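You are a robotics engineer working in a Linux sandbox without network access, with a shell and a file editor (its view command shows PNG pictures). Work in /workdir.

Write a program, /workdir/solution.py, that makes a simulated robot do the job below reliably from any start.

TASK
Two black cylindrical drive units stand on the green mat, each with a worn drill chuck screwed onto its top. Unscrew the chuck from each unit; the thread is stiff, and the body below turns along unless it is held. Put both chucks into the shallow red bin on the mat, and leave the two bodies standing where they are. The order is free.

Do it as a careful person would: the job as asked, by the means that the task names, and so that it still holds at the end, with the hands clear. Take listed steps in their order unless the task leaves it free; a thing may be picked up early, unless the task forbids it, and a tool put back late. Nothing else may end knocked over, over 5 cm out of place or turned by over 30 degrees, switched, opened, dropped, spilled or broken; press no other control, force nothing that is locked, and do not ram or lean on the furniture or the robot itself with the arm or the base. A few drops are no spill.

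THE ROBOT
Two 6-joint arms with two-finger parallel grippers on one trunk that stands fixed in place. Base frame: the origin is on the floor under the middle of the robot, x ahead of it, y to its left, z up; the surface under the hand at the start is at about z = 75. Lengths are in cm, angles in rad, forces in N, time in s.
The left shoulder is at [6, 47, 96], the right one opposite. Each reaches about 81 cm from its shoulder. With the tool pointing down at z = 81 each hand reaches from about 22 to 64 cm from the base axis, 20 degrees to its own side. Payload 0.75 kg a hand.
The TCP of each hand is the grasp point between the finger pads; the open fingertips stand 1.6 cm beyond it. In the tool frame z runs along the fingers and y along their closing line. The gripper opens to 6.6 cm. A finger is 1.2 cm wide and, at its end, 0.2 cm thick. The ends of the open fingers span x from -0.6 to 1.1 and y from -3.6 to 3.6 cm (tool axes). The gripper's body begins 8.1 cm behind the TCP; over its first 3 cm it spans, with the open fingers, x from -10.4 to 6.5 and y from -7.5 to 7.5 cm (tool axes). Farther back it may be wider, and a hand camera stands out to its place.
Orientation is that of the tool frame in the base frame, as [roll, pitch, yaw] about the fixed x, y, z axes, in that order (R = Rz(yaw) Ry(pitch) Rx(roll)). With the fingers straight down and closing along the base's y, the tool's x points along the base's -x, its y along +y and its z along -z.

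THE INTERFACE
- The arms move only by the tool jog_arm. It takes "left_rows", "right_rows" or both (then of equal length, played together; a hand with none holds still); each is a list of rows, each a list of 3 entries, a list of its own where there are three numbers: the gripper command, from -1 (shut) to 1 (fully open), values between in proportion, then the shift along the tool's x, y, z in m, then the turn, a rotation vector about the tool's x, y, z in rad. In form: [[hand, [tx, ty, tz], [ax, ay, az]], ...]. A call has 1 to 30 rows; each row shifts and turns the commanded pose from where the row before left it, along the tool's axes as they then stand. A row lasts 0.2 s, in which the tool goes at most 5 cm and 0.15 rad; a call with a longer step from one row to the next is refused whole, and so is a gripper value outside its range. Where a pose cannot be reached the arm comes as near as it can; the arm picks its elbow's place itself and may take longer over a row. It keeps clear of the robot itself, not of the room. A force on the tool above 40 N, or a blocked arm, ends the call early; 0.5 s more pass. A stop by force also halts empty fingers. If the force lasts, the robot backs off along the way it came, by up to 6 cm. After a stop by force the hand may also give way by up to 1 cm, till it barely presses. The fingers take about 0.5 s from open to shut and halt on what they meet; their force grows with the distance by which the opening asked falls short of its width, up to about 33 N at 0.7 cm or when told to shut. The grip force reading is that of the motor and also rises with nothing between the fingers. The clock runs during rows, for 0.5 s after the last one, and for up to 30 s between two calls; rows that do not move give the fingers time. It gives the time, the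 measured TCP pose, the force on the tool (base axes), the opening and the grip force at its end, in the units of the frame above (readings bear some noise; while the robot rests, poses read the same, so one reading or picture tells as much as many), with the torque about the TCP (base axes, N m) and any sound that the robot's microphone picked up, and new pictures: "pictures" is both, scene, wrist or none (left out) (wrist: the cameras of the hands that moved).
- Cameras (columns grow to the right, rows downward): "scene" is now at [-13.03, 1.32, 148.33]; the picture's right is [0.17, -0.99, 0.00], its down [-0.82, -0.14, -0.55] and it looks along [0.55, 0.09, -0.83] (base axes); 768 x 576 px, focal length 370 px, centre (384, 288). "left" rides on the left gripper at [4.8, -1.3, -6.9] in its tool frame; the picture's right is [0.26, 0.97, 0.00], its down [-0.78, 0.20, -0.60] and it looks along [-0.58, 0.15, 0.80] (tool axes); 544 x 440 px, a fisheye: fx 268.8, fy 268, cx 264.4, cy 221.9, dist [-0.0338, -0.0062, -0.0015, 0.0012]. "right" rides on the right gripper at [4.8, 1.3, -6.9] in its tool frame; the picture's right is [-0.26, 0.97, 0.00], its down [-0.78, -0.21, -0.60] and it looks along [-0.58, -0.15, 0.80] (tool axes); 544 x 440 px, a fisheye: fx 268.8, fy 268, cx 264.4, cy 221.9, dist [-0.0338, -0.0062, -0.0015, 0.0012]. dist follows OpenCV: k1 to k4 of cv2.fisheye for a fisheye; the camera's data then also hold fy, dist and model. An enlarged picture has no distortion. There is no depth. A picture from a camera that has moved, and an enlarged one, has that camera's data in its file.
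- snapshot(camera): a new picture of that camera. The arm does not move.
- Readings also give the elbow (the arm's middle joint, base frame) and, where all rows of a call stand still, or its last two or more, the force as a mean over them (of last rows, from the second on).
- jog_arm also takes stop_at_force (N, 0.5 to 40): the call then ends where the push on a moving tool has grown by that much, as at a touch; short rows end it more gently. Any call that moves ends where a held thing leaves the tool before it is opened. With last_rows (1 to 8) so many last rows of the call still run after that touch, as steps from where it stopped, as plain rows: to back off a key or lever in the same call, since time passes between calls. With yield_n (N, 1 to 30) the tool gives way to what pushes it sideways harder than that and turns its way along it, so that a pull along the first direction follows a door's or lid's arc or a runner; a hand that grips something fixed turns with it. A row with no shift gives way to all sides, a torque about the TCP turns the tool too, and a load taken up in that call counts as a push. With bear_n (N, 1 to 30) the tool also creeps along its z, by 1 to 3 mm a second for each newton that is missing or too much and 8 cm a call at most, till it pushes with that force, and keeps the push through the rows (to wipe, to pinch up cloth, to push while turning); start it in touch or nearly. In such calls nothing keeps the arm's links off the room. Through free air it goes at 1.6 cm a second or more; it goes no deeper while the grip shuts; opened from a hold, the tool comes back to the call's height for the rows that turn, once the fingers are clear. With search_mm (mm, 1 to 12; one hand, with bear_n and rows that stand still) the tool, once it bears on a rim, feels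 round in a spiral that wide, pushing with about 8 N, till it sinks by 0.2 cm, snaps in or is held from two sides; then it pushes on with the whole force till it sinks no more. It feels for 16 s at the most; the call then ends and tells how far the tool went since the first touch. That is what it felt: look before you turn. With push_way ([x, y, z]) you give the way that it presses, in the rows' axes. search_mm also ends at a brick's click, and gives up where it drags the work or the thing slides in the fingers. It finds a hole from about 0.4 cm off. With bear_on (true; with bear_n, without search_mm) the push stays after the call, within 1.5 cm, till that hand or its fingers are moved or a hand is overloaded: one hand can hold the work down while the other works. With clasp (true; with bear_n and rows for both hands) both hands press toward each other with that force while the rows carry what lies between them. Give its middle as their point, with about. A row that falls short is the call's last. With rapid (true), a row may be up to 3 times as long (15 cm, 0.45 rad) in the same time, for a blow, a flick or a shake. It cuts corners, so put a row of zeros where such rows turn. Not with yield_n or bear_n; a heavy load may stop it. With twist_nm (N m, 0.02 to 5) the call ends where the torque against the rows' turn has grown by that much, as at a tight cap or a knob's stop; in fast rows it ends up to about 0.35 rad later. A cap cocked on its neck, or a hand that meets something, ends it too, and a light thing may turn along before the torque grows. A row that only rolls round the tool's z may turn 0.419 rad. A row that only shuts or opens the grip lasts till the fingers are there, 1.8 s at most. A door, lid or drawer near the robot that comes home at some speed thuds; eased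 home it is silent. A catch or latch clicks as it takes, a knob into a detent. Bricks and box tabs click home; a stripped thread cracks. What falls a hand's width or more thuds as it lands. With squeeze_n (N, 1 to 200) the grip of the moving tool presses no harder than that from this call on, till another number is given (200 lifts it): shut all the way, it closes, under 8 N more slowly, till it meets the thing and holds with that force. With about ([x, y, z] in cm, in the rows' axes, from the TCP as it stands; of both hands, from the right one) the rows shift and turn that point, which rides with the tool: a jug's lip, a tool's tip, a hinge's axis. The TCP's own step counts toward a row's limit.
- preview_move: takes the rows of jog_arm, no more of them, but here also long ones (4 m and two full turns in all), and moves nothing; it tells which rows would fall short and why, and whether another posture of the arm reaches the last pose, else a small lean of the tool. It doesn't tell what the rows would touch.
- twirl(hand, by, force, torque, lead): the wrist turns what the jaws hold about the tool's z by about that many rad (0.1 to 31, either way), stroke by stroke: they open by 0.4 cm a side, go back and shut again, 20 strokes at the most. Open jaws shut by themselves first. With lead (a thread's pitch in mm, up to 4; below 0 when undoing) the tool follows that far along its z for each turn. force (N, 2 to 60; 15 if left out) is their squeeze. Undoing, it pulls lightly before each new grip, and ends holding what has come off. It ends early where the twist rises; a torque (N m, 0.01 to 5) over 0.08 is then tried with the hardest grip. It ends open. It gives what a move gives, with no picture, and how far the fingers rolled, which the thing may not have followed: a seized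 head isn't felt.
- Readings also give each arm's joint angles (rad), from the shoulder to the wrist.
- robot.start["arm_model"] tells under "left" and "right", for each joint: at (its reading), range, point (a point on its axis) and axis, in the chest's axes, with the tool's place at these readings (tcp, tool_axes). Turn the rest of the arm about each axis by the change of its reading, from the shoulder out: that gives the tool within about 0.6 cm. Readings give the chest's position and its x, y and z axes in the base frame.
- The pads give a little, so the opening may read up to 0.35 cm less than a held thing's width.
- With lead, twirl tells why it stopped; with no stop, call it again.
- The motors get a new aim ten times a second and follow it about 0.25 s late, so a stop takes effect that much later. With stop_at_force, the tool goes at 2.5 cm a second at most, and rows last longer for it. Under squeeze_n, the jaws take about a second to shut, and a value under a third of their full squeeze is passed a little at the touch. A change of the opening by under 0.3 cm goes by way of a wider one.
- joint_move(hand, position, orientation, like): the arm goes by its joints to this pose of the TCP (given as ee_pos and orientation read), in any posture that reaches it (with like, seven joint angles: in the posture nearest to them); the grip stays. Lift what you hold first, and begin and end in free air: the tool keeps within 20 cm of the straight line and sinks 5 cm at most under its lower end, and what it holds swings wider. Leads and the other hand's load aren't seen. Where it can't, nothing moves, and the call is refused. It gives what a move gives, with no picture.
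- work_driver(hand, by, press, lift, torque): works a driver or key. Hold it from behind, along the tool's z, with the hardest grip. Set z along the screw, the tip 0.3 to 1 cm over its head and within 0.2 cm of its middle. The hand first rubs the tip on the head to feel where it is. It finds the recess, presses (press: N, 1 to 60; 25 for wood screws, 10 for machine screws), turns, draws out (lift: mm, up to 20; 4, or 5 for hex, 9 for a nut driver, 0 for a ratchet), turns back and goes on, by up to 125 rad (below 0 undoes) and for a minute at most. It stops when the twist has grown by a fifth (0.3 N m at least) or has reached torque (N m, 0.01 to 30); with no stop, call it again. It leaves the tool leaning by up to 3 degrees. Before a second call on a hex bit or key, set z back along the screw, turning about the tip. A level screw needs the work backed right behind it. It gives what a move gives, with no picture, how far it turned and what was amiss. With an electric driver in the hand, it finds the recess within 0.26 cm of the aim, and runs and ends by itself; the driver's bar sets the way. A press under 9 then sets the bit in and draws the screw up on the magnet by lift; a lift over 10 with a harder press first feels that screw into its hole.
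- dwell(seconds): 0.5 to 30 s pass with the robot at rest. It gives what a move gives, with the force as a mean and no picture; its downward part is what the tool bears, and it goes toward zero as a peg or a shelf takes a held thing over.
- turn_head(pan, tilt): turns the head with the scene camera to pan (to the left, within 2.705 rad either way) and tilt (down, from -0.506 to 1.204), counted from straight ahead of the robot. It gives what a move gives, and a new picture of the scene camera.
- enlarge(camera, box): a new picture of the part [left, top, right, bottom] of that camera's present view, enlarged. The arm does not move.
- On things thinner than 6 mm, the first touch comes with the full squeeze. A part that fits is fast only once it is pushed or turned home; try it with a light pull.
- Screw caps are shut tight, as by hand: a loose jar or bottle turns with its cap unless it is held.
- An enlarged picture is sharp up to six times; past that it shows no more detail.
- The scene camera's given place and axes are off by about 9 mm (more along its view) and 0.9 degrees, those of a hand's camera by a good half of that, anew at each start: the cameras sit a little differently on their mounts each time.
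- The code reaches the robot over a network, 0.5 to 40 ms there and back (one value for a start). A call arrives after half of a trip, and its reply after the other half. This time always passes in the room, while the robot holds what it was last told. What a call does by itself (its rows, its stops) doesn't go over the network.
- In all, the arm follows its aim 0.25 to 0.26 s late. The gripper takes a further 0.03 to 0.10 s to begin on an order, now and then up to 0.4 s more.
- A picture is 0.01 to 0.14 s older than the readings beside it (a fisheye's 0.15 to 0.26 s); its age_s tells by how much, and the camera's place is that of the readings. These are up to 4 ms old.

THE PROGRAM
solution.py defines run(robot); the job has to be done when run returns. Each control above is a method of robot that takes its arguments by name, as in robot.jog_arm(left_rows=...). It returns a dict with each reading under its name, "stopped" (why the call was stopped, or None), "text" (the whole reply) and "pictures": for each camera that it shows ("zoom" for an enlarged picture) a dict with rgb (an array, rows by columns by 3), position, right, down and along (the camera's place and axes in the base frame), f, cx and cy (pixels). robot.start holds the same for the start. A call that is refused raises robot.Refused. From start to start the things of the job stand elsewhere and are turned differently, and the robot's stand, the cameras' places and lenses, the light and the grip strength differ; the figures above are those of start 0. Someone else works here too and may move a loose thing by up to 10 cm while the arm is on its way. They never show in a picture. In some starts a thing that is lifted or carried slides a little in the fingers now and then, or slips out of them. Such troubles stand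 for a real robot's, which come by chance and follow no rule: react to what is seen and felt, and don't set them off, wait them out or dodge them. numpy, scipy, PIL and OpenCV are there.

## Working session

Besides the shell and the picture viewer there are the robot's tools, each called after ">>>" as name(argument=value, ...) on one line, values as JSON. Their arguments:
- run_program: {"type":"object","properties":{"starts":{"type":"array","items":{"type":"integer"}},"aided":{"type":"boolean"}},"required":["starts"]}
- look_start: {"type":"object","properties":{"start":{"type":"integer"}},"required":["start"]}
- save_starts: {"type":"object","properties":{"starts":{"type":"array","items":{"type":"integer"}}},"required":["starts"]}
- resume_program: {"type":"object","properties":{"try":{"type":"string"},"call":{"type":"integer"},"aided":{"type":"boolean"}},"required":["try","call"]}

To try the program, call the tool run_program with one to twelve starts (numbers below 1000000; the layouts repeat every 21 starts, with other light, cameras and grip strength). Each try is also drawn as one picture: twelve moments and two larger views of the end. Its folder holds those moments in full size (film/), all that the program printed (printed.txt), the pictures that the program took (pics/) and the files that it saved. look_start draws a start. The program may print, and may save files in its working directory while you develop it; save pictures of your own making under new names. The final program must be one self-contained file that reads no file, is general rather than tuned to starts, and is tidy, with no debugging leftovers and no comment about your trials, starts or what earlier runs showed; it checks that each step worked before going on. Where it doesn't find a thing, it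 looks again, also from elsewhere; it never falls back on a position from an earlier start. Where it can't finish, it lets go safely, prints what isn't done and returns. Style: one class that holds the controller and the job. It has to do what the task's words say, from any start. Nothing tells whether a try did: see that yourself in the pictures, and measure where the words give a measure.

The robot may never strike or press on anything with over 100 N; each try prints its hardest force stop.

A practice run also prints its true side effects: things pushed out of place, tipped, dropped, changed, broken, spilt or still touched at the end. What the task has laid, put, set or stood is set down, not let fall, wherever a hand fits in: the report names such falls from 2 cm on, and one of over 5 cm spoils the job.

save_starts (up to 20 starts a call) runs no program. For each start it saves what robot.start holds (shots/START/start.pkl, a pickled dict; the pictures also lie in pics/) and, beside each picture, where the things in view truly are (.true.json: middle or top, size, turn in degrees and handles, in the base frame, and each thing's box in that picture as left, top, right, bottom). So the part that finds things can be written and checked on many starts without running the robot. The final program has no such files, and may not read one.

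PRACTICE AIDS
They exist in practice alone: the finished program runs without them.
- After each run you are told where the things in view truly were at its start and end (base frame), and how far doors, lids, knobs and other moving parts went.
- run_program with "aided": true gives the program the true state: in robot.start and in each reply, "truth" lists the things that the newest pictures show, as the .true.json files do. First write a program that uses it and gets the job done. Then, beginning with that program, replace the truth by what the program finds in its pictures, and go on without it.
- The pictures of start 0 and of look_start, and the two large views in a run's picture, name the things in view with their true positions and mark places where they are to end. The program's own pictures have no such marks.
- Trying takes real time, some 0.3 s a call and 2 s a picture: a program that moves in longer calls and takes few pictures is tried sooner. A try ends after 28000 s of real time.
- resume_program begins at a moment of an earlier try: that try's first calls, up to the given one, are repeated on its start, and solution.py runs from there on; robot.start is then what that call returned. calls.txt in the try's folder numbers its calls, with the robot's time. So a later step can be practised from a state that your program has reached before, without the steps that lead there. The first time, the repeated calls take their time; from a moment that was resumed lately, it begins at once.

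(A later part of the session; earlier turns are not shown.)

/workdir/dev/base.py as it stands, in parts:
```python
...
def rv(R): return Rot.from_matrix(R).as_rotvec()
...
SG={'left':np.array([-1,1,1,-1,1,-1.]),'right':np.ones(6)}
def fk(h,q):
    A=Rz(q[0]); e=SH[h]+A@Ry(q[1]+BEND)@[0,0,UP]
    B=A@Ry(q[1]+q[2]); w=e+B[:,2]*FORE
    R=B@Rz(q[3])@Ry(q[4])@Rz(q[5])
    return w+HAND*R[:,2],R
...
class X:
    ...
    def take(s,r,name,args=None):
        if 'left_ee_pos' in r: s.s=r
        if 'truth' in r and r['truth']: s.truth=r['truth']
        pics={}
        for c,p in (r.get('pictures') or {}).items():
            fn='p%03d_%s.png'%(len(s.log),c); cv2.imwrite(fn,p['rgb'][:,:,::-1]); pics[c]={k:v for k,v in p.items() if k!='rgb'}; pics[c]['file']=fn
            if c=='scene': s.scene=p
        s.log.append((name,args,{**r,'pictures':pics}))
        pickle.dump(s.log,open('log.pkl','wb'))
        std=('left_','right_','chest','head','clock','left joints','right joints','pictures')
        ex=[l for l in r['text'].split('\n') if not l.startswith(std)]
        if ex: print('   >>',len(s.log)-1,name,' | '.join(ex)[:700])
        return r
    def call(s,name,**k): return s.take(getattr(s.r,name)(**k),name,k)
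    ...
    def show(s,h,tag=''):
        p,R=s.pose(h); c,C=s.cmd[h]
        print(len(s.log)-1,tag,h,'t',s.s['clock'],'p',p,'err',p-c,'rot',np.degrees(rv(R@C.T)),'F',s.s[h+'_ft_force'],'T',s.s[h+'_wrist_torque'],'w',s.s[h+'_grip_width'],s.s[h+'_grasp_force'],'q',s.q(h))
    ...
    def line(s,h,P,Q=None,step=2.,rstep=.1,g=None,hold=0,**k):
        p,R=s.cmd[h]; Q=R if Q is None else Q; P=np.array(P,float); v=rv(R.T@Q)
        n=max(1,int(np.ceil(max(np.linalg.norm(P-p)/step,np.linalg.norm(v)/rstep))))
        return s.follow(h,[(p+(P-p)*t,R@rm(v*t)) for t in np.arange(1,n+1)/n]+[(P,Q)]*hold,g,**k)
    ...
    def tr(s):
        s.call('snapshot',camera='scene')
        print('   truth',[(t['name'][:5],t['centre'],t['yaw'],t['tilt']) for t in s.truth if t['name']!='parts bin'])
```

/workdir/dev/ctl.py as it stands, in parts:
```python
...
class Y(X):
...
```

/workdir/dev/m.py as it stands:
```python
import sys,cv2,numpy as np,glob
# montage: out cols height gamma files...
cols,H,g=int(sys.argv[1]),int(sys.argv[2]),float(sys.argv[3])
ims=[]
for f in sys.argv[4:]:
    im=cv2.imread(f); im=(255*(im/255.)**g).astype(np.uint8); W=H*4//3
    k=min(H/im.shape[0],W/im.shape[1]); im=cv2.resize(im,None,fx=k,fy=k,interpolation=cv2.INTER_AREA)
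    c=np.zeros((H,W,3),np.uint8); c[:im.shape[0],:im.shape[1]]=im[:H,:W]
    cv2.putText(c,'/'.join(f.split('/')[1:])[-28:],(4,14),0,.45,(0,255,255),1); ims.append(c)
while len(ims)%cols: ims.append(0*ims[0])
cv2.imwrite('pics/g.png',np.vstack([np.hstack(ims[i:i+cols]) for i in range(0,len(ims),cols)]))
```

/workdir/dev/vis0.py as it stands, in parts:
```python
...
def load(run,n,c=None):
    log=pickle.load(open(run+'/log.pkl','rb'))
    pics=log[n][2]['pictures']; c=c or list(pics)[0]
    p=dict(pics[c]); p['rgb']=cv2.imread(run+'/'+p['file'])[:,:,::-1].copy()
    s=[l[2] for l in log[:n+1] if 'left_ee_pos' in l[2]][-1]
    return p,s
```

```bash
cd /workdir; r=runs/009_start0; python3 dev/m.py 4 330 0.9 $r/fit004.png $r/fit008.png $r/fit012.png $r/fit016.png $r/p017_zoom.png $r/p021_right.png $r/p030_right.png $r/p031_zoom.png; python3 - <<'EOF'
import pickle
L=pickle.load(open('/workdir/runs/009_start0/log.pkl','rb'))
print(L[2][2]['text']); print(L[22][1]); print(L[22][2]['text'])
EOF
```

```text
clock: 5.6
left_ee_pos: [30.2, 34.82, 107.31]
left_orientation: [3.131, -0.023, 3.141]
left_ft_force: [9.3, -5.0, 5.2]
left_wrist_torque: [0.09, 0.22, 0.02]
left_grip_width: 6.6
left_grasp_force: 0.0
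left_joint angles: [0.466, -0.274, 0.0, 1.819, 0.002, 1.623, 0.464]
left_elbow: [3.91, 47.94, 126.49]
right_ee_pos: [54.41, -14.43, 90.62]
right_orientation: [-3.131, 1.217, -2.053]
right_ft_force: [3.2, 4.3, 4.3]
right_wrist_torque: [-0.18, 0.08, -0.33]
right_grip_width: 6.59
right_grasp_force: 0.1
right_joint angles: [0.386, 0.56, 0.0, 1.772, -1.18, -0.703, 0.791]
right_elbow: [25.55, -39.05, 118.54]
chest position: [0.01, -0.01, 95.98]
chest axes: [[1.0, 0.0, 0.0], [0.0, 1.0, 0.0], [0.0, 0.0, 1.0]]
head pan, tilt: [0.171, 0.983]
{'right_rows': [[-1.0, [-0.0030767836419238067, 0.0012213684134213375, -0.004099906869388346], [-0.0009802735194271157, 0.018552002392928955, 0.0010985325531467302]], [-1.0, [-0.009492049385387526, -1.4612873051494932e-05, -0.003110097169616216], [0.00010141528488678565, -3.806018743025888e-05, -1.3960378454337312e-05]], [-1.0, [-0.009492932427558783, -1.6922341105813796e-05, -0.0031083979749339384], [0.00010747263695549637, -4.3104771072102834e-05, -1.4137768431284438e-05]], [-1.0, [-0.00949401325488701, -1.9224341496849422e-05, -0.0031066708833806145], [0.00011337754322678172, -4.867184638893222e-05, -1.4209203250386672e-05]], [-1.0, [-0.009495301491481653, -2.150907991095545e-05, -0.003104910932068185], [0.00011908814820350917, -5.479928582524063e-05, -1.4174056139601794e-05]], [-1.0, [-0.009496806172135282, -2.376414234385841e-05, -0.0031031131107996735], [0.0001245510232174836, -6.15217419698639e-05, -1.4031831762372727e-05]], [-1.0, [-0.009498535277690533, -2.5974288201832146e-05, -0.0031012723259119745], [0.00012970015309117028, -6.886850821555213e-05, -1.3782198456353352e-05]], [-1.0, [0.0, 0.0, 0.0], [0.0, 0.0, 0.0]]]}
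clock: 25.4
left_ee_pos: [30.09, 34.91, 107.33]
left_orientation: [3.133, -0.021, -3.14]
left_ft_force: [-0.5, -0.1, -1.4]
left_wrist_torque: [-0.01, -0.24, 0.05]
left_grip_width: 6.6
left_grasp_force: 0.0
left_joint angles: [0.464, -0.281, 0.0, 1.824, 0.002, 1.621, 0.464]
left_elbow: [3.84, 48.29, 126.64]
right_ee_pos: [56.25, -2.96, 80.24]
right_orientation: [3.107, 1.204, -2.086]
right_ft_force: [-5.4, -3.2, 2.9]
right_wrist_torque: [-0.33, 0.06, -0.2]
right_grip_width: 4.35
right_grasp_force: 33.0
right_joint angles: [0.583, 0.97, 0.0, 1.358, -0.993, -0.576, 0.723]
right_elbow: [29.6, -31.56, 107.97]
right joints allow a turn about the tool's z of: [2.269, -3.665]
chest position: [0.02, -0.01, 95.98]
chest axes: [[1.0, 0.0, -0.0001], [0.0, 1.0, 0.0], [0.0001, 0.0, 1.0]]
head pan, tilt: [0.171, 0.983]
stops so far: 1, the hardest at 40 N
stopped in row 6 (right hand): the force on the tool passed its limit at 40 N (the readings are from after the stop); the commanded pose is now the measured one
```

View /workdir/pics/g.png

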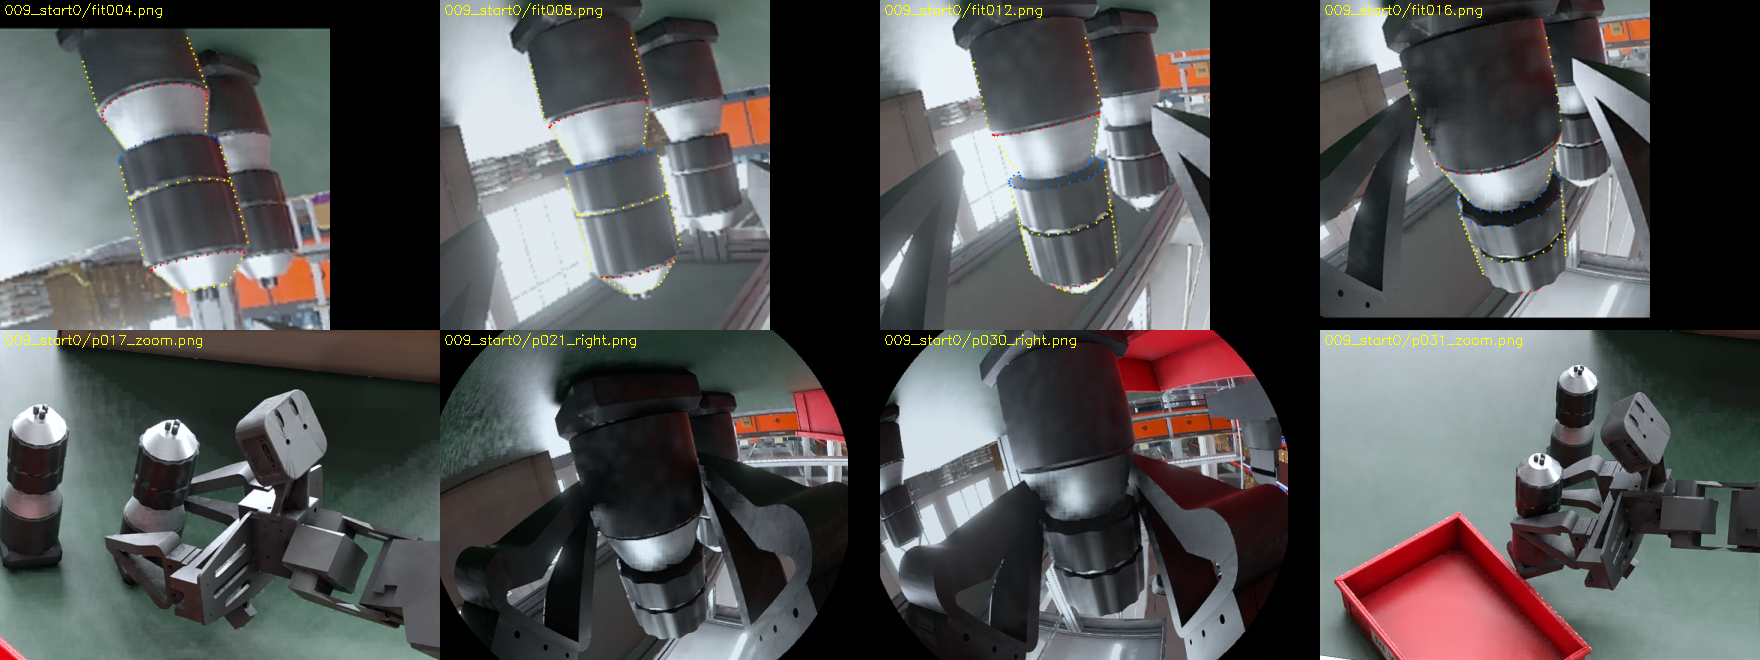

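```bash
cd /workdir; sed -n 17,22p runs/009_start0/calls.txt; cat > dev/e6.py <<'EOF'
def run(robot):
    x=Y(robot); h='right'; x.g[h]=-1; x.show(h)
    for i in range(9):
        x.line(h,x.cmd[h][0]+[0,0,.6],hold=2); x.show(h); x.tr()
    x.call('snapshot',camera=h)
    for i in range(3):
        x.call('dwell',seconds=10); x.show(h); x.tr()
    x.call('snapshot',camera=h)
EOF
cat dev/base.py dev/vis0.py dev/vis1.py dev/vis2.py dev/ctl.py dev/e6.py > solution.py
```

```text
17 21.0 s enlarge
18 21.1 s snapshot
19 22.6 s jog_arm
20 22.7 s snapshot
21 22.8 s snapshot
22 25.4 s jog_arm
```

>>> resume_program(try="runs/009_start0", call=19, aided=true)

```text
start 0: the program ran to its end; ended at 66 s after 26 calls; force stops 1, the hardest at 40 N; side effects: drive is still touched; picture: runs/010_start0/film.png
truly, at the start (base frame, cm): drive unit middle [59.9, 4.7, 78.6], turned -162.0 degrees; keyless chuck middle [59.9, 4.7, 85.5], turned -162.0 degrees; parts bin middle [39.7, 8.3, 77.3], turned -131.0 degrees; drive unit middle [59.8, -4.4, 78.6], turned -159.0 degrees; keyless chuck middle [59.8, -4.4, 85.5], turned -159.0 degrees
truly, at the end (base frame, cm): drive unit middle [59.9, 4.7, 78.6], turned -162.0 degrees; keyless chuck middle [59.9, 4.7, 85.5], turned -162.0 degrees; parts bin middle [39.7, 8.3, 77.3], turned -131.0 degrees; drive unit middle [58.8, -5.2, 79.1], turned -158.0 degrees; keyless chuck middle [58.8, -5.4, 86.0], turned -158.0 degrees; parts tray middle [100.0, -15.0, 83.0], turned 90.0 degrees
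59.1, -4.9, 85.5], -158.0, 0), ('parts', [100.0, -15.0, 83.0], 90.0, 0)]
   >> 15 jog_arm stops so far: 1, the hardest at 40 N
15  right t 32.3 p [56.47 -2.82 80.14] err [-0.2  -0.13 -1.83] rot [-0.7   0.62  0.31] F [16.3, 12.0, -8.8] T [0.37, -0.16, 0.23] w 4.27 31.6 q [ 0.58  0.98  1.34 -0.98 -0.58  0.72]
   >> 16 snapshot taken
   truth [('drive', [59.9, 4.7, 78.6], -162.0, 0), ('keyle', [59.9, 4.7, 85.5], -162.0, 0), ('drive', [59.0, -5.0, 78.6], -158.0, 1), ('keyle', [59.1, -5.1, 85.5], -158.0, 1), ('parts', [100.0, -15.0, 83.0], 90.0, 0)]
   >> 17 jog_arm stops so far: 1, the hardest at 40 N
17  right t 33.5 p [56.32 -2.92 80.18] err [-0.35 -0.23 -2.39] rot [-1.04  1.28  0.13] F [17.2, 12.6, -11.2] T [0.25, -0.09, 0.19] w 4.27 31.2 q [ 0.58  0.97  1.35 -0.99 -0.57  0.74]
   >> 18 snapshot taken
   truth [('drive', [59.9, 4.7, 78.6], -162.0, 0), ('keyle', [59.9, 4.7, 85.5], -162.0, 0), ('drive', [58.9, -5.1, 78.7], -158.0, 1), ('keyle', [58.9, -5.2, 85.6], -158.0, 1), ('parts', [100.0, -15.0, 83.0], 90.0, 0)]
   >> 19 snapshot taken
   >> 20 dwell stops so far: 1, the hardest at 40 N
20  right t 44.3 p [56.23 -3.01 80.25] err [-0.44 -0.32 -2.32] rot [-1.22  1.52 -0.  ] F [9.1, 5.9, -7.0] T [0.27, -0.02, 0.15] w 4.27 31.4 q [ 0.58  0.97  1.36 -0.99 -0.57  0.74]
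   >> 21 snapshot taken
   truth [('drive', [59.9, 4.7, 78.6], -162.0, 0), ('keyle', [59.9, 4.7, 85.5], -162.0, 0), ('drive', [58.8, -5.2, 78.7], -158.0, 2), ('keyle', [58.8, -5.4, 85.6], -158.0, 2), ('parts', [100.0, -15.0, 83.0], 90.0, 0)]
   >> 22 dwell stops so far: 1, the hardest at 40 N
22  right t 54.9 p [56.25 -3.03 80.42] err [-0.42 -0.34 -2.15] rot [-1.16  1.4   0.06] F [5.3, 3.3, -10.6] T [0.2, -0.05, 0.04] w 4.27 31.5 q [ 0.58  0.96  1.36 -1.   -0.57  0.74]
   >> 23 snapshot taken
   truth [('drive', [59.9, 4.7, 78.6], -162.0, 0), ('keyle', [59.9, 4.7, 85.5], -162.0, 0), ('drive', [58.8, -5.2, 78.9], -158.0, 2), ('keyle', [58.8, -5.4, 85.8], -158.0, 2), ('parts', [100.0, -15.0, 83.0], 90.0, 0)]
   >> 24 dwell stops so far: 1, the hardest at 40 N
24  right t 65.6 p [56.29 -3.05 80.61] err [-0.38 -0.36 -1.96] rot [-1.11  1.27  0.02] F [3.3, 2.9, -9.6] T [0.11, -0.02, 0.05] w 4.27 30.9 q [ 0.58  0.96  1.36 -1.   -0.57  0.74]
   >> 25 snapshot taken
   truth [('drive', [59.9, 4.7, 78.6], -162.0, 0), ('keyle', [59.9, 4.7, 85.5], -162.0, 0), ('drive', [58.8, -5.2, 79.1], -158.0, 2), ('keyle', [58.8, -5.4, 86.0], -158.0, 2), ('parts', [100.0, -15.0, 83.0], 90.0, 0)]
   >> 26 snapshot taken
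```

```bash
cd /workdir; sed -i "s/print('   truth',\[(t\['name'\]\[:5\],t\['centre'\],t\['yaw'\],t\['tilt'\]) for t in s.truth if t\['name'\]!='parts bin'\])/print('   truth',*[(t['name'][:1],*t['centre'],t['yaw'],t['tilt']) for t in s.truth if t['name'][0]!='p'])/; s/'pictures')$/'pictures','stops so far','taken')/" dev/base.py; grep -v -e "snapshot taken" -e truth runs/010_start0/printed.txt | head -14 | cut -c1-260
```

```text
0  right t 22.6 p [57.01 -2.3  80.19] err [0. 0. 0.] rot [0. 0. 0.] F [12.9, 10.5, -5.5] T [-0.36, 0.04, -0.19] w 4.31 32.3 q [ 0.58  1.01  1.31 -0.92 -0.61  0.65]
1  right t 23.7 p [56.95 -2.38 80.19] err [-0.06 -0.08 -0.6 ] rot [-0.07  0.1   0.12] F [17.4, 12.8, -11.8] T [0.02, -0.04, -0.06] w 4.31 32.3 q [ 0.58  1.01  1.31 -0.92 -0.61  0.66]
3  right t 25.0 p [56.83 -2.45 80.17] err [-0.18 -0.15 -1.22] rot [-0.25  0.62  0.23] F [18.2, 12.8, -14.4] T [0.4, -0.05, 0.17] w 4.31 32.0 q [ 0.58  1.    1.32 -0.94 -0.61  0.67]
5  right t 26.2 p [56.73 -2.61 80.19] err [-0.28 -0.31 -1.8 ] rot [-0.75  1.12 -0.09] F [21.7, 14.2, -16.4] T [0.3, -0.1, 0.26] w 4.31 31.7 q [ 0.58  1.    1.33 -0.94 -0.6   0.68]
7  right t 27.5 p [56.72 -2.65 80.22] err [-0.29 -0.35 -2.37] rot [-1.    1.27 -0.09] F [24.0, 17.1, -22.1] T [0.36, -0.09, 0.17] w 4.31 31.3 q [ 0.58  0.99  1.33 -0.95 -0.59  0.69]
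   >> 9 jog_arm stops so far: 1, the hardest at 40 N | stopped in row 3 (right hand): the force on the tool passed its limit at 40 N (the readings are from after the stop); the commanded pose is now the measured one
   STOPPED stopped in row 3 (right hand): the force on the tool passed its limit at 40 N (the readings are from after the stop); the commanded pose is now the measured one
9  right t 28.6 p [56.67 -2.69 80.17] err [0. 0. 0.] rot [0. 0. 0.] F [-1.8, -0.9, 0.6] T [0.03, 0.01, -0.04] w 4.31 31.7 q [ 0.58  0.99  1.33 -0.95 -0.59  0.69]
   >> 11 jog_arm stops so far: 1, the hardest at 40 N
11  right t 29.9 p [56.65 -2.72 80.17] err [-0.02 -0.03 -0.6 ] rot [-0.04 -0.07  0.01] F [16.6, 11.7, -2.0] T [0.07, -0.12, 0.08] w 4.31 31.6 q [ 0.58  0.99  1.34 -0.95 -0.59  0.69]
   >> 13 jog_arm stops so far: 1, the hardest at 40 N
13  right t 31.1 p [56.54 -2.74 80.14] err [-0.13 -0.05 -1.23] rot [-0.44  0.03  0.26] F [16.9, 12.3, -6.3] T [0.31, -0.19, 0.26] w 4.31 31.4 q [ 0.58  0.99  1.34 -0.97 -0.59  0.7 ]
   >> 15 jog_arm stops so far: 1, the hardest at 40 N
15  right t 32.3 p [56.47 -2.82 80.14] err [-0.2  -0.13 -1.83] rot [-0.7   0.62  0.31] F [16.3, 12.0, -8.8] T [0.37, -0.16, 0.23] w 4.27 31.6 q [ 0.58  0.98  1.34 -0.98 -0.58  0.72]
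```

```bash
cd /workdir; cat >> dev/base.py <<'EOF'
def jac(h,q):
    p,R=fk(h,q); J=[]
    for d in np.eye(6)*1e-5:
        P,Q=fk(h,q+d); J.append(np.r_[(P-p)/100,rv(Q@R.T)]/1e-5)
    return np.array(J).T
def torques(s,h):
    q=np.delete(np.array(s[h+'_joint angles']),2)*SG[h]
    return -jac(h,q).T@np.r_[s[h+'_ft_force'],s[h+'_wrist_torque']],q
EOF
python3 - <<'EOF'
exec(open('dev/base.py').read())
for st in (0,2):
  D=pickle.load(open(f'runs/008_start{st}/D.pkl','rb')); L=pickle.load(open(f'runs/008_start{st}/log.pkl','rb'))
  rows=[]
  for h,c,q,F in D:
    s=[l[2] for l in L if l[2].get(h+'_ft_force')==F and np.allclose(np.delete(np.array(l[2][h+'_joint angles']),2)*SG[h],q)][0]
    rows.append((torques(s,h)[0],c-q))
  for b in (0,1,3,4,5):
    T=np.array([r[0] for r in rows[b*16:b*16+16]]); E=np.array([r[1] for r in rows[b*16:b*16+16]])
    fits=[np.polyfit(E[:,j],T[:,j],1) for j in range(6)]
    print(st,b,'K',np.array([f[0] for f in fits]).round(),'res',np.array([np.std(T[:,j]-np.polyval(fits[j],E[:,j])) for j in range(6)]),'min',T.min(0),'max',T.max(0))
for run in ('006_start0','009_start0','010_start0','007_start1'):
  L=pickle.load(open(f'runs/{run}/log.pkl','rb')); q0=None
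  for i,l in enumerate(L):
    if l[0] in('jog_arm','joint_move','dwell'):
        t,q=torques(l[2],'right'); print(run[:3],i,'q',q[1:3],'dq',((q-q0)[:3]*1000).round() if q0 is not None else '','tau',t[:5],'|F| %.0f'%np.linalg.norm(l[2]['right_ft_force'])); q0=q
EOF
```

```text
0 0 K [ 52.  75. 413. -18.  92.   6.] res [0.25 1.68 1.84 0.12 1.92 0.04] min [-0.51 -3.7  -6.08 -0.19 -4.25 -0.08] max [0.53 3.01 5.45 0.21 4.1  0.09]
0 1 K [139. 215. 347.   6.  -2.  -3.] res [0.72 0.62 0.59 0.36 0.79 0.05] min [-2.04 -5.   -3.56 -0.4  -1.47 -0.07] max [0.96 3.46 2.94 0.63 1.04 0.09]
0 3 K [ 46.  66. 546.  15. 273.   0.] res [0.35 1.82 2.22 0.12 2.04 0.05] min [-0.76 -4.37 -6.15 -0.26 -3.93 -0.08] max [0.72 2.68 5.83 0.28 4.21 0.08]
0 4 K [103. 177. 298.  -1. -18.  -5.] res [0.54 0.75 0.92 0.33 0.77 0.09] min [-0.94 -5.07 -2.85 -0.59 -1.41 -0.18] max [1.31 3.43 3.49 0.37 1.31 0.12]
0 5 K [ 50.  58. 386.  23. 197.   3.] res [0.3  1.63 1.96 0.19 1.91 0.03] min [-0.69 -3.26 -5.28 -0.56 -3.06 -0.04] max [0.53 2.18 5.54 0.3  3.81 0.09]
2 0 K [ 56. 122. 167.  11. 111.   3.] res [0.3  0.83 1.38 0.14 0.87 0.04] min [-0.69 -4.18 -2.66 -0.25 -0.58 -0.07] max [0.49 3.1  4.45 0.2  3.47 0.08]
2 1 K [ 46. 195. 242. -17.  33.  -1.] res [0.54 0.56 0.97 0.27 0.73 0.06] min [-0.87 -4.54 -3.25 -0.38 -1.48 -0.11] max [1.19 2.71 2.97 0.51 0.92 0.11]
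2 3 K [ 23.  86. 237.  28.  55.   2.] res [0.3  1.41 2.09 0.11 1.62 0.04] min [-0.39 -3.45 -4.54 -0.25 -3.13 -0.05] max [0.65 3.27 5.63 0.26 3.82 0.09]
2 4 K [ 55. 180. 271.   4. -16.   5.] res [0.69 0.59 1.02 0.28 0.82 0.05] min [-1.31 -4.97 -2.47 -0.6  -1.68 -0.11] max [1.58 3.32 2.69 0.33 1.11 0.13]
2 5 K [ 49.  45. 413.  16. 110.   2.] res [0.29 1.3  1.42 0.17 1.77 0.03] min [-0.55 -2.98 -4.78 -0.26 -2.89 -0.05] max [0.38 1.75 5.   0.31 3.62 0.04]
006 1 q [0.41 1.92] dq  tau [-0.91  3.02  2.76 -0.14  1.  ] |F| 6
006 2 q [0.59 1.87] dq [  3. 184. -52.] tau [ 0.69  2.03 -2.31  0.14 -0.42] |F| 15
006 3 q [0.61 1.86] dq [  0.  14. -12.] tau [ 0.19  2.22 -2.5   0.15 -0.33] |F| 16
006 5 q [0.79 1.6 ] dq [  23.  179. -257.] tau [ 0.55  2.24 -2.35  0.07  0.07] |F| 18
006 6 q [0.79 1.6 ] dq [ 3.  4. -5.] tau [ 0.62  2.94 -0.86  0.11  0.4 ] |F| 14
006 7 q [0.79 1.6 ] dq [0. 0. 0.] tau [-0.06  2.63  1.48 -0.02  0.52] |F| 5
006 10 q [0.98 1.29] dq [  18.  190. -302.] tau [ 0.28  3.22 -2.28  0.12  0.27] |F| 25
006 11 q [0.99 1.29] dq [ 0. 11. -7.] tau [ 0.21  3.16 -1.38  0.03 -0.12] |F| 19
006 12 q [0.99 1.29] dq [ 0.  0. -2.] tau [ 0.47  1.83 -2.43  0.09 -0.01] |F| 21
006 16 q [0.99 1.28] dq [-2.  0. -1.] tau [-0.13  2.92 -0.66  0.03  0.26] |F| 15
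006 19 q [0.96 1.3 ] dq [  0. -28.  14.] tau [-1.77 -6.64 -0.52  0.06 -0.28] |F| 23
006 21 q [0.88 1.31] dq [  0. -86.  15.] tau [-1.23 -7.12 -1.6   0.08 -0.28] |F| 19
009 1 q [0.15 1.35] dq  tau [-0.07  0.1   0.51  0.05  0.07] |F| 3
009 2 q [0.56 1.77] dq [-494.  406.  419.] tau [-0.71  2.56  2.68 -0.74  0.35] |F| 7
009 3 q [0.56 1.77] dq [0. 0. 1.] tau [-0.5   2.23  1.97 -0.5   0.28] |F| 5
009 5 q [0.72 1.77] dq [120. 156.   2.] tau [-0.62  2.78 -1.73  0.61  0.86] |F| 16
009 6 q [0.72 1.76] dq [  0.   0. -10.] tau [-0.43 -3.43 -3.05  0.69 -0.97] |F| 6
009 7 q [0.71 1.77] dq [ 0. -4.  5.] tau [ 1.24 -4.49  1.2  -0.53 -1.59] |F| 19
009 9 q [0.88 1.55] dq [  47.  171. -220.] tau [-0.73  2.45 -2.03  0.72  1.47] |F| 19
009 10 q [0.88 1.54] dq [ 6.  0. -7.] tau [-0.46 -3.74 -3.28  0.58 -1.  ] |F| 7
009 11 q [0.88 1.54] dq [-6. -5. -4.] tau [-0.56 -5.92 -3.7   0.69 -1.36] |F| 9
009 13 q [1.02 1.32] dq [  35.  140. -221.] tau [-0.74  3.01 -1.58  0.45  1.67] |F| 21
009 14 q [1.02 1.31] dq [  0.   0. -11.] tau [-1.13 -3.89 -3.16  0.66 -0.76] |F| 7
009 15 q [1.02 1.31] dq [-3. -2.  0.] tau [ 0.82 -5.43 -0.05 -0.13 -2.27] |F| 22
009 19 q [1.01 1.31] dq [ 0. -2.  2.] tau [ 1.36 -1.75  1.72 -0.68 -1.27] |F| 17
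009 22 q [0.97 1.36] dq [ -2. -44.  49.] tau [-0.57  0.7  -0.87  0.26  0.17] |F| 7
009 23 q [0.96 1.36] dq [ 0. -7.  5.] tau [-0.87 -0.65 -0.55  0.13  0.1 ] |F| 2
009 24 q [0.95 1.38] dq [  0. -12.  12.] tau [-0.12 -0.11  0.1   0.03  0.13] |F| 1
009 26 q [0.82 1.51] dq [ 272. -134.  136.] tau [ 1.62 -9.48 -4.15  0.71 -3.02] |F| 18
009 27 q [0.8  1.51] dq [  0. -16.  -3.] tau [ 0.6  -9.7  -5.72  1.15 -2.56] |F| 15
009 28 q [0.8  1.51] dq [ 2. -2.  0.] tau [ 1.19 -9.11 -4.78  0.85 -2.23] |F| 15
010 1 q [1.01 1.31] dq  tau [ 1.32 -4.46  1.26 -0.53 -1.99] |F| 25
010 3 q [1.   1.32] dq [-2. -6.  5.] tau [ 1.42 -5.88  0.68 -0.49 -2.  ] |F| 27
010 5 q [1.   1.33] dq [ 0. -8. 11.] tau [ 2.16 -6.61  0.98 -0.5  -2.43] |F| 31
010 7 q [0.99 1.33] dq [ 0. -4.  3.] tau [ 1.79 -9.83 -0.2  -0.37 -3.15] |F| 37
010 9 q [0.99 1.33] dq [ 0. -2.  2.] tau [-0.3   0.09 -0.31  0.05  0.15] |F| 2
010 11 q [0.99 1.34] dq [0. 0. 2.] tau [ 1.34  2.03  4.92 -1.03 -0.38] |F| 20
010 13 q [0.99 1.34] dq [ 0. -3.  2.] tau [ 1.   -0.54  3.65 -0.76 -0.68] |F| 22
010 15 q [0.98 1.34] dq [ 0. -5.  5.] tau [ 0.91 -2.28  2.57 -0.62 -0.97] |F| 22
010 17 q [0.97 1.35] dq [ 0. -9.  9.] tau [ 1.05 -3.83  1.87 -0.51 -1.45] |F| 24
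010 20 q [0.97 1.36] dq [ 0. -5.  7.] tau [ 0.89 -2.75  0.53 -0.27 -0.86] |F| 13
010 22 q [0.96 1.36] dq [ 0. -6.  3.] tau [ 0.63 -5.89 -2.15  0.23 -1.42] |F| 12
010 24 q [0.96 1.36] dq [ 0. -3.  0.] tau [-0.06 -5.61 -2.38  0.38 -1.21] |F| 11
007 1 q [0.07 2.45] dq  tau [-0.71 -1.91  2.87  0.57 -0.75] |F| 16
007 2 q [0.3  2.47] dq [  0. 234.  19.] tau [-0.1   2.92  3.    0.35  0.96] |F| 8
007 5 q [0.39 2.29] dq [ -96.   89. -181.] tau [ 0.39  1.22 -2.79 -0.59  0.19] |F| 13
007 8 q [0.01 2.19] dq [  -1. -383. -103.] tau [ 0.47 -3.73 -3.62 -0.39  0.03] |F| 9
007 9 q [0.41 1.38] dq [-154.  402. -805.] tau [-0.4  -2.31 -6.3  -0.25  3.55] |F| 20
007 12 q [0.54 1.25] dq [   2.  131. -136.] tau [ 0.05 -2.43 -6.43 -0.27  3.91] |F| 22
```

```bash
cd /workdir; ls; ls dev runs; cat dev/base.py dev/vis0.py
```

```text
dev
pics
runs
shots
solution.py
start0
dev:
base.py
ctl.py
e1.py
e2.py
e3.py
e4.py
e5.py
e6.py
grid.py
kin0.py
m.py
mounts.npy
prof.py
t_finger.py
t_finger2.py
t_unit.py
vis0.py
vis1.py
vis2.py

runs:
002_start1
004_start0
005_start0
006_start0
007_start1
008_start0
008_start2
009_start0
010_start0
import numpy as np, cv2, pickle
from scipy.spatial.transform import Rotation as Rot
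np.set_printoptions(precision=2,suppress=True,linewidth=200)
def Rz(a): c,s=np.cos(a),np.sin(a); return np.array([[c,-s,0],[s,c,0],[0,0,1.]])
def Ry(a): c,s=np.cos(a),np.sin(a); return np.array([[c,0,s],[0,1.,0],[-s,0,c]])
def rv(R): return Rot.from_matrix(R).as_rotvec()
def rm(v): return Rot.from_rotvec(v).as_matrix()
UP=np.hypot(5.955,30); BEND=np.arctan2(5.955,30); FORE=30.; HAND=19.97
LO=np.array([-3.05,-1.815,0.035,-3.05,-1.83,-3.05]); HI=np.array([3.05,1.2217,3.1,3.05,2.199,3.05])
SH={'left':np.array([6,47,96.]),'right':np.array([6,-47,96.])}
SG={'left':np.array([-1,1,1,-1,1,-1.]),'right':np.ones(6)}
def fk(h,q):
    A=Rz(q[0]); e=SH[h]+A@Ry(q[1]+BEND)@[0,0,UP]
    B=A@Ry(q[1]+q[2]); w=e+B[:,2]*FORE
    R=B@Rz(q[3])@Ry(q[4])@Rz(q[5])
    return w+HAND*R[:,2],R
def ik(h,p,R):
    w=p-HAND*R[:,2]-SH[h]; r=np.hypot(w[0],w[1]); d=np.linalg.norm(w)
    c=(d*d-UP*UP-FORE*FORE)/(2*UP*FORE)
    if abs(c)>1: return []
    g=np.arccos(c); q0=np.arctan2(w[1],w[0])
    q1=np.arctan2(r,w[2])-np.arctan2(FORE*np.sin(g),UP+FORE*np.cos(g))-BEND; q2=g+BEND
    M=(Rz(q0)@Ry(q1+q2)).T@R
    out=[]
    for s in (1,-1):
        q4=s*np.arccos(np.clip(M[2,2],-1,1))
        q=np.array([q0,q1,q2,np.arctan2(s*M[1,2],s*M[0,2]),q4,np.arctan2(s*M[2,1],-s*M[2,0])])
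        if (q>=LO).all() and (q<=HI).all(): out.append(q)
    return out
def aim(az,pitch,roll=0.):
    return Rz(az)@Ry(np.pi/2+pitch)@Rz(roll)
class X:
    def __init__(s,robot):
        s.r=robot; s.log=[]; s.take(robot.start,'start')
        s.cmd={h:s.pose(h) for h in SH}; s.g={h:1. for h in SH}
    def take(s,r,name,args=None):
        if 'left_ee_pos' in r: s.s=r
        if 'truth' in r and r['truth']: s.truth=r['truth']
        pics={}
        for c,p in (r.get('pictures') or {}).items():
            fn='p%03d_%s.png'%(len(s.log),c); cv2.imwrite(fn,p['rgb'][:,:,::-1]); pics[c]={k:v for k,v in p.items() if k!='rgb'}; pics[c]['file']=fn
            if c=='scene': s.scene=p
        s.log.append((name,args,{**r,'pictures':pics}))
        pickle.dump(s.log,open('log.pkl','wb'))
        std=('left_','right_','chest','head','clock','left joints','right joints','pictures','stops so far','taken')
        ex=[l for l in r['text'].split('\n') if not l.startswith(std)]
        if ex: print('   >>',len(s.log)-1,name,' | '.join(ex)[:700])
        return r
    def call(s,name,**k): return s.take(getattr(s.r,name)(**k),name,k)
    def pose(s,h): return np.array(s.s[h+'_ee_pos']),Rot.from_euler('xyz',s.s[h+'_orientation']).as_matrix()
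    def q(s,h): return np.delete(np.array(s.s[h+'_joint angles']),2)*SG[h]
    def show(s,h,tag=''):
        p,R=s.pose(h); c,C=s.cmd[h]
        print(len(s.log)-1,tag,h,'t',s.s['clock'],'p',p,'err',p-c,'rot',np.degrees(rv(R@C.T)),'F',s.s[h+'_ft_force'],'T',s.s[h+'_wrist_torque'],'w',s.s[h+'_grip_width'],s.s[h+'_grasp_force'],'q',s.q(h))
    def follow(s,h,poses,g=None,**k):
        if g is not None: s.g[h]=g
        rows=[]; p,R=s.cmd[h]
        for P,Q in poses:
            rows.append([float(s.g[h]),(R.T@(P-p)/100).tolist(),rv(R.T@Q).tolist()]); p,R=P,Q
        pics=k.pop('pictures',None)
        for i in range(0,len(rows),30):
            kk=dict(k)
            if pics and i+30>=len(rows): kk['pictures']=pics
            r=s.call('jog_arm',**{h+'_rows':rows[i:i+30]},**kk)
            if r['stopped'] or 'commanded pose is now' in r['text']:
                print('   STOPPED',r['stopped']); s.cmd[h]=s.pose(h); return r
        s.cmd[h]=(p,R); return r
    def line(s,h,P,Q=None,step=2.,rstep=.1,g=None,hold=0,**k):
        p,R=s.cmd[h]; Q=R if Q is None else Q; P=np.array(P,float); v=rv(R.T@Q)
        n=max(1,int(np.ceil(max(np.linalg.norm(P-p)/step,np.linalg.norm(v)/rstep))))
        return s.follow(h,[(p+(P-p)*t,R@rm(v*t)) for t in np.arange(1,n+1)/n]+[(P,Q)]*hold,g,**k)
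    def jmove(s,h,P,Q,q=None,**k):
        q0=s.q(h)
        if q is None:
            sol=ik(h,np.array(P,float),Q); q=min(sol,key=lambda a:np.abs(a-q0).sum())
        n=2
        while True:
            ps=[fk(h,q0+(q-q0)*t) for t in np.arange(0,n+1)/n]; ps[0]=s.cmd[h]
            if all(np.linalg.norm(a[0]-b[0])<3.5 and np.linalg.norm(rv(a[1].T@b[1]))<.12 for a,b in zip(ps,ps[1:])) or n>200: break
            n+=1
        return s.follow(h,ps[1:],**k)
    def settle(s,h,P,Q,n=3,tol=.1):
        for i in range(n):
            p,R=s.pose(h); c,C=s.cmd[h]
            if np.linalg.norm(P-p)<tol: break
            s.line(h,c+P-p,Q@R.T@C); s.show(h,'settle err %s'%(s.pose(h)[0]-P))
    def grip(s,h,g,**k): return s.follow(h,[s.cmd[h]],g,**k)
    def project(s,pic,P):
        d=np.array(P)-pic['position']; v=np.array([d@pic['right'],d@pic['down'],d@pic['along']])
        return np.array([pic['cx'],pic['cy']])+pic['f']*v[:2]/v[2]
    def zoom(s,P,half):
        pic=s.scene; u=s.project(pic,P); r=half*pic['f']/np.linalg.norm(np.array(P)-pic['position'])
        return s.call('enlarge',camera='scene',box=[int(max(0,u[0]-r*4/3)),int(max(0,u[1]-r)),int(min(768,u[0]+r*4/3)),int(min(576,u[1]+r))])
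    def tr(s):
        s.call('snapshot',camera='scene')
        print('   truth',*[(t['name'][:1],*t['centre'],t['yaw'],t['tilt']) for t in s.truth if t['name'][0]!='p'])
def jac(h,q):
    p,R=fk(h,q); J=[]
    for d in np.eye(6)*1e-5:
        P,Q=fk(h,q+d); J.append(np.r_[(P-p)/100,rv(Q@R.T)]/1e-5)
    return np.array(J).T
def torques(s,h):
    q=np.delete(np.array(s[h+'_joint angles']),2)*SG[h]
    return -jac(h,q).T@np.r_[s[h+'_ft_force'],s[h+'_wrist_torque']],q
import numpy as np,cv2,pickle
from scipy.spatial.transform import Rotation as Rot
def axes(p): return np.array([p['right'],p['down'],p['along']])
def lens(p,v):
    v=np.asarray(v,float)
    if 'dist' not in p: return np.array([p['cx'],p['cy']])+p['f']*v[...,:2]/v[...,2:]
    r=np.hypot(v[...,0],v[...,1])+1e-9; t=np.arctan2(r,v[...,2]); k=p['dist']; t2=t*t
    d=t*(1+t2*(k[0]+t2*(k[1]+t2*(k[2]+t2*k[3]))))/r
    return np.stack([p['cx']+p['f']*d*v[...,0],p['cy']+p['fy']*d*v[...,1]],-1)
def ray(p,u):
    u=np.asarray(u,float); x=(u[...,0]-p['cx'])/p['f']; y=(u[...,1]-p['cy'])/p.get('fy',p['f'])
    if 'dist' not in p:
        v=np.stack([x,y,np.ones_like(x)],-1); return v/np.linalg.norm(v,axis=-1,keepdims=True)
    d=np.hypot(x,y)+1e-9; t=d.copy(); k=p['dist']
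    for _ in range(8): t2=t*t; t=d/(1+t2*(k[0]+t2*(k[1]+t2*(k[2]+t2*k[3]))))
    return np.stack([np.sin(t)*x/d,np.sin(t)*y/d,np.cos(t)],-1)
def mount(s,h,p=None):
    p=p or s['pictures'][h]; R=Rot.from_euler('xyz',s[h+'_orientation']).as_matrix()
    return R.T@(p['position']-np.array(s[h+'_ee_pos'])),axes(p)@R
def load(run,n,c=None):
    log=pickle.load(open(run+'/log.pkl','rb'))
    pics=log[n][2]['pictures']; c=c or list(pics)[0]
    p=dict(pics[c]); p['rgb']=cv2.imread(run+'/'+p['file'])[:,:,::-1].copy()
    s=[l[2] for l in log[:n+1] if 'left_ee_pos' in l[2]][-1]
    return p,s
```

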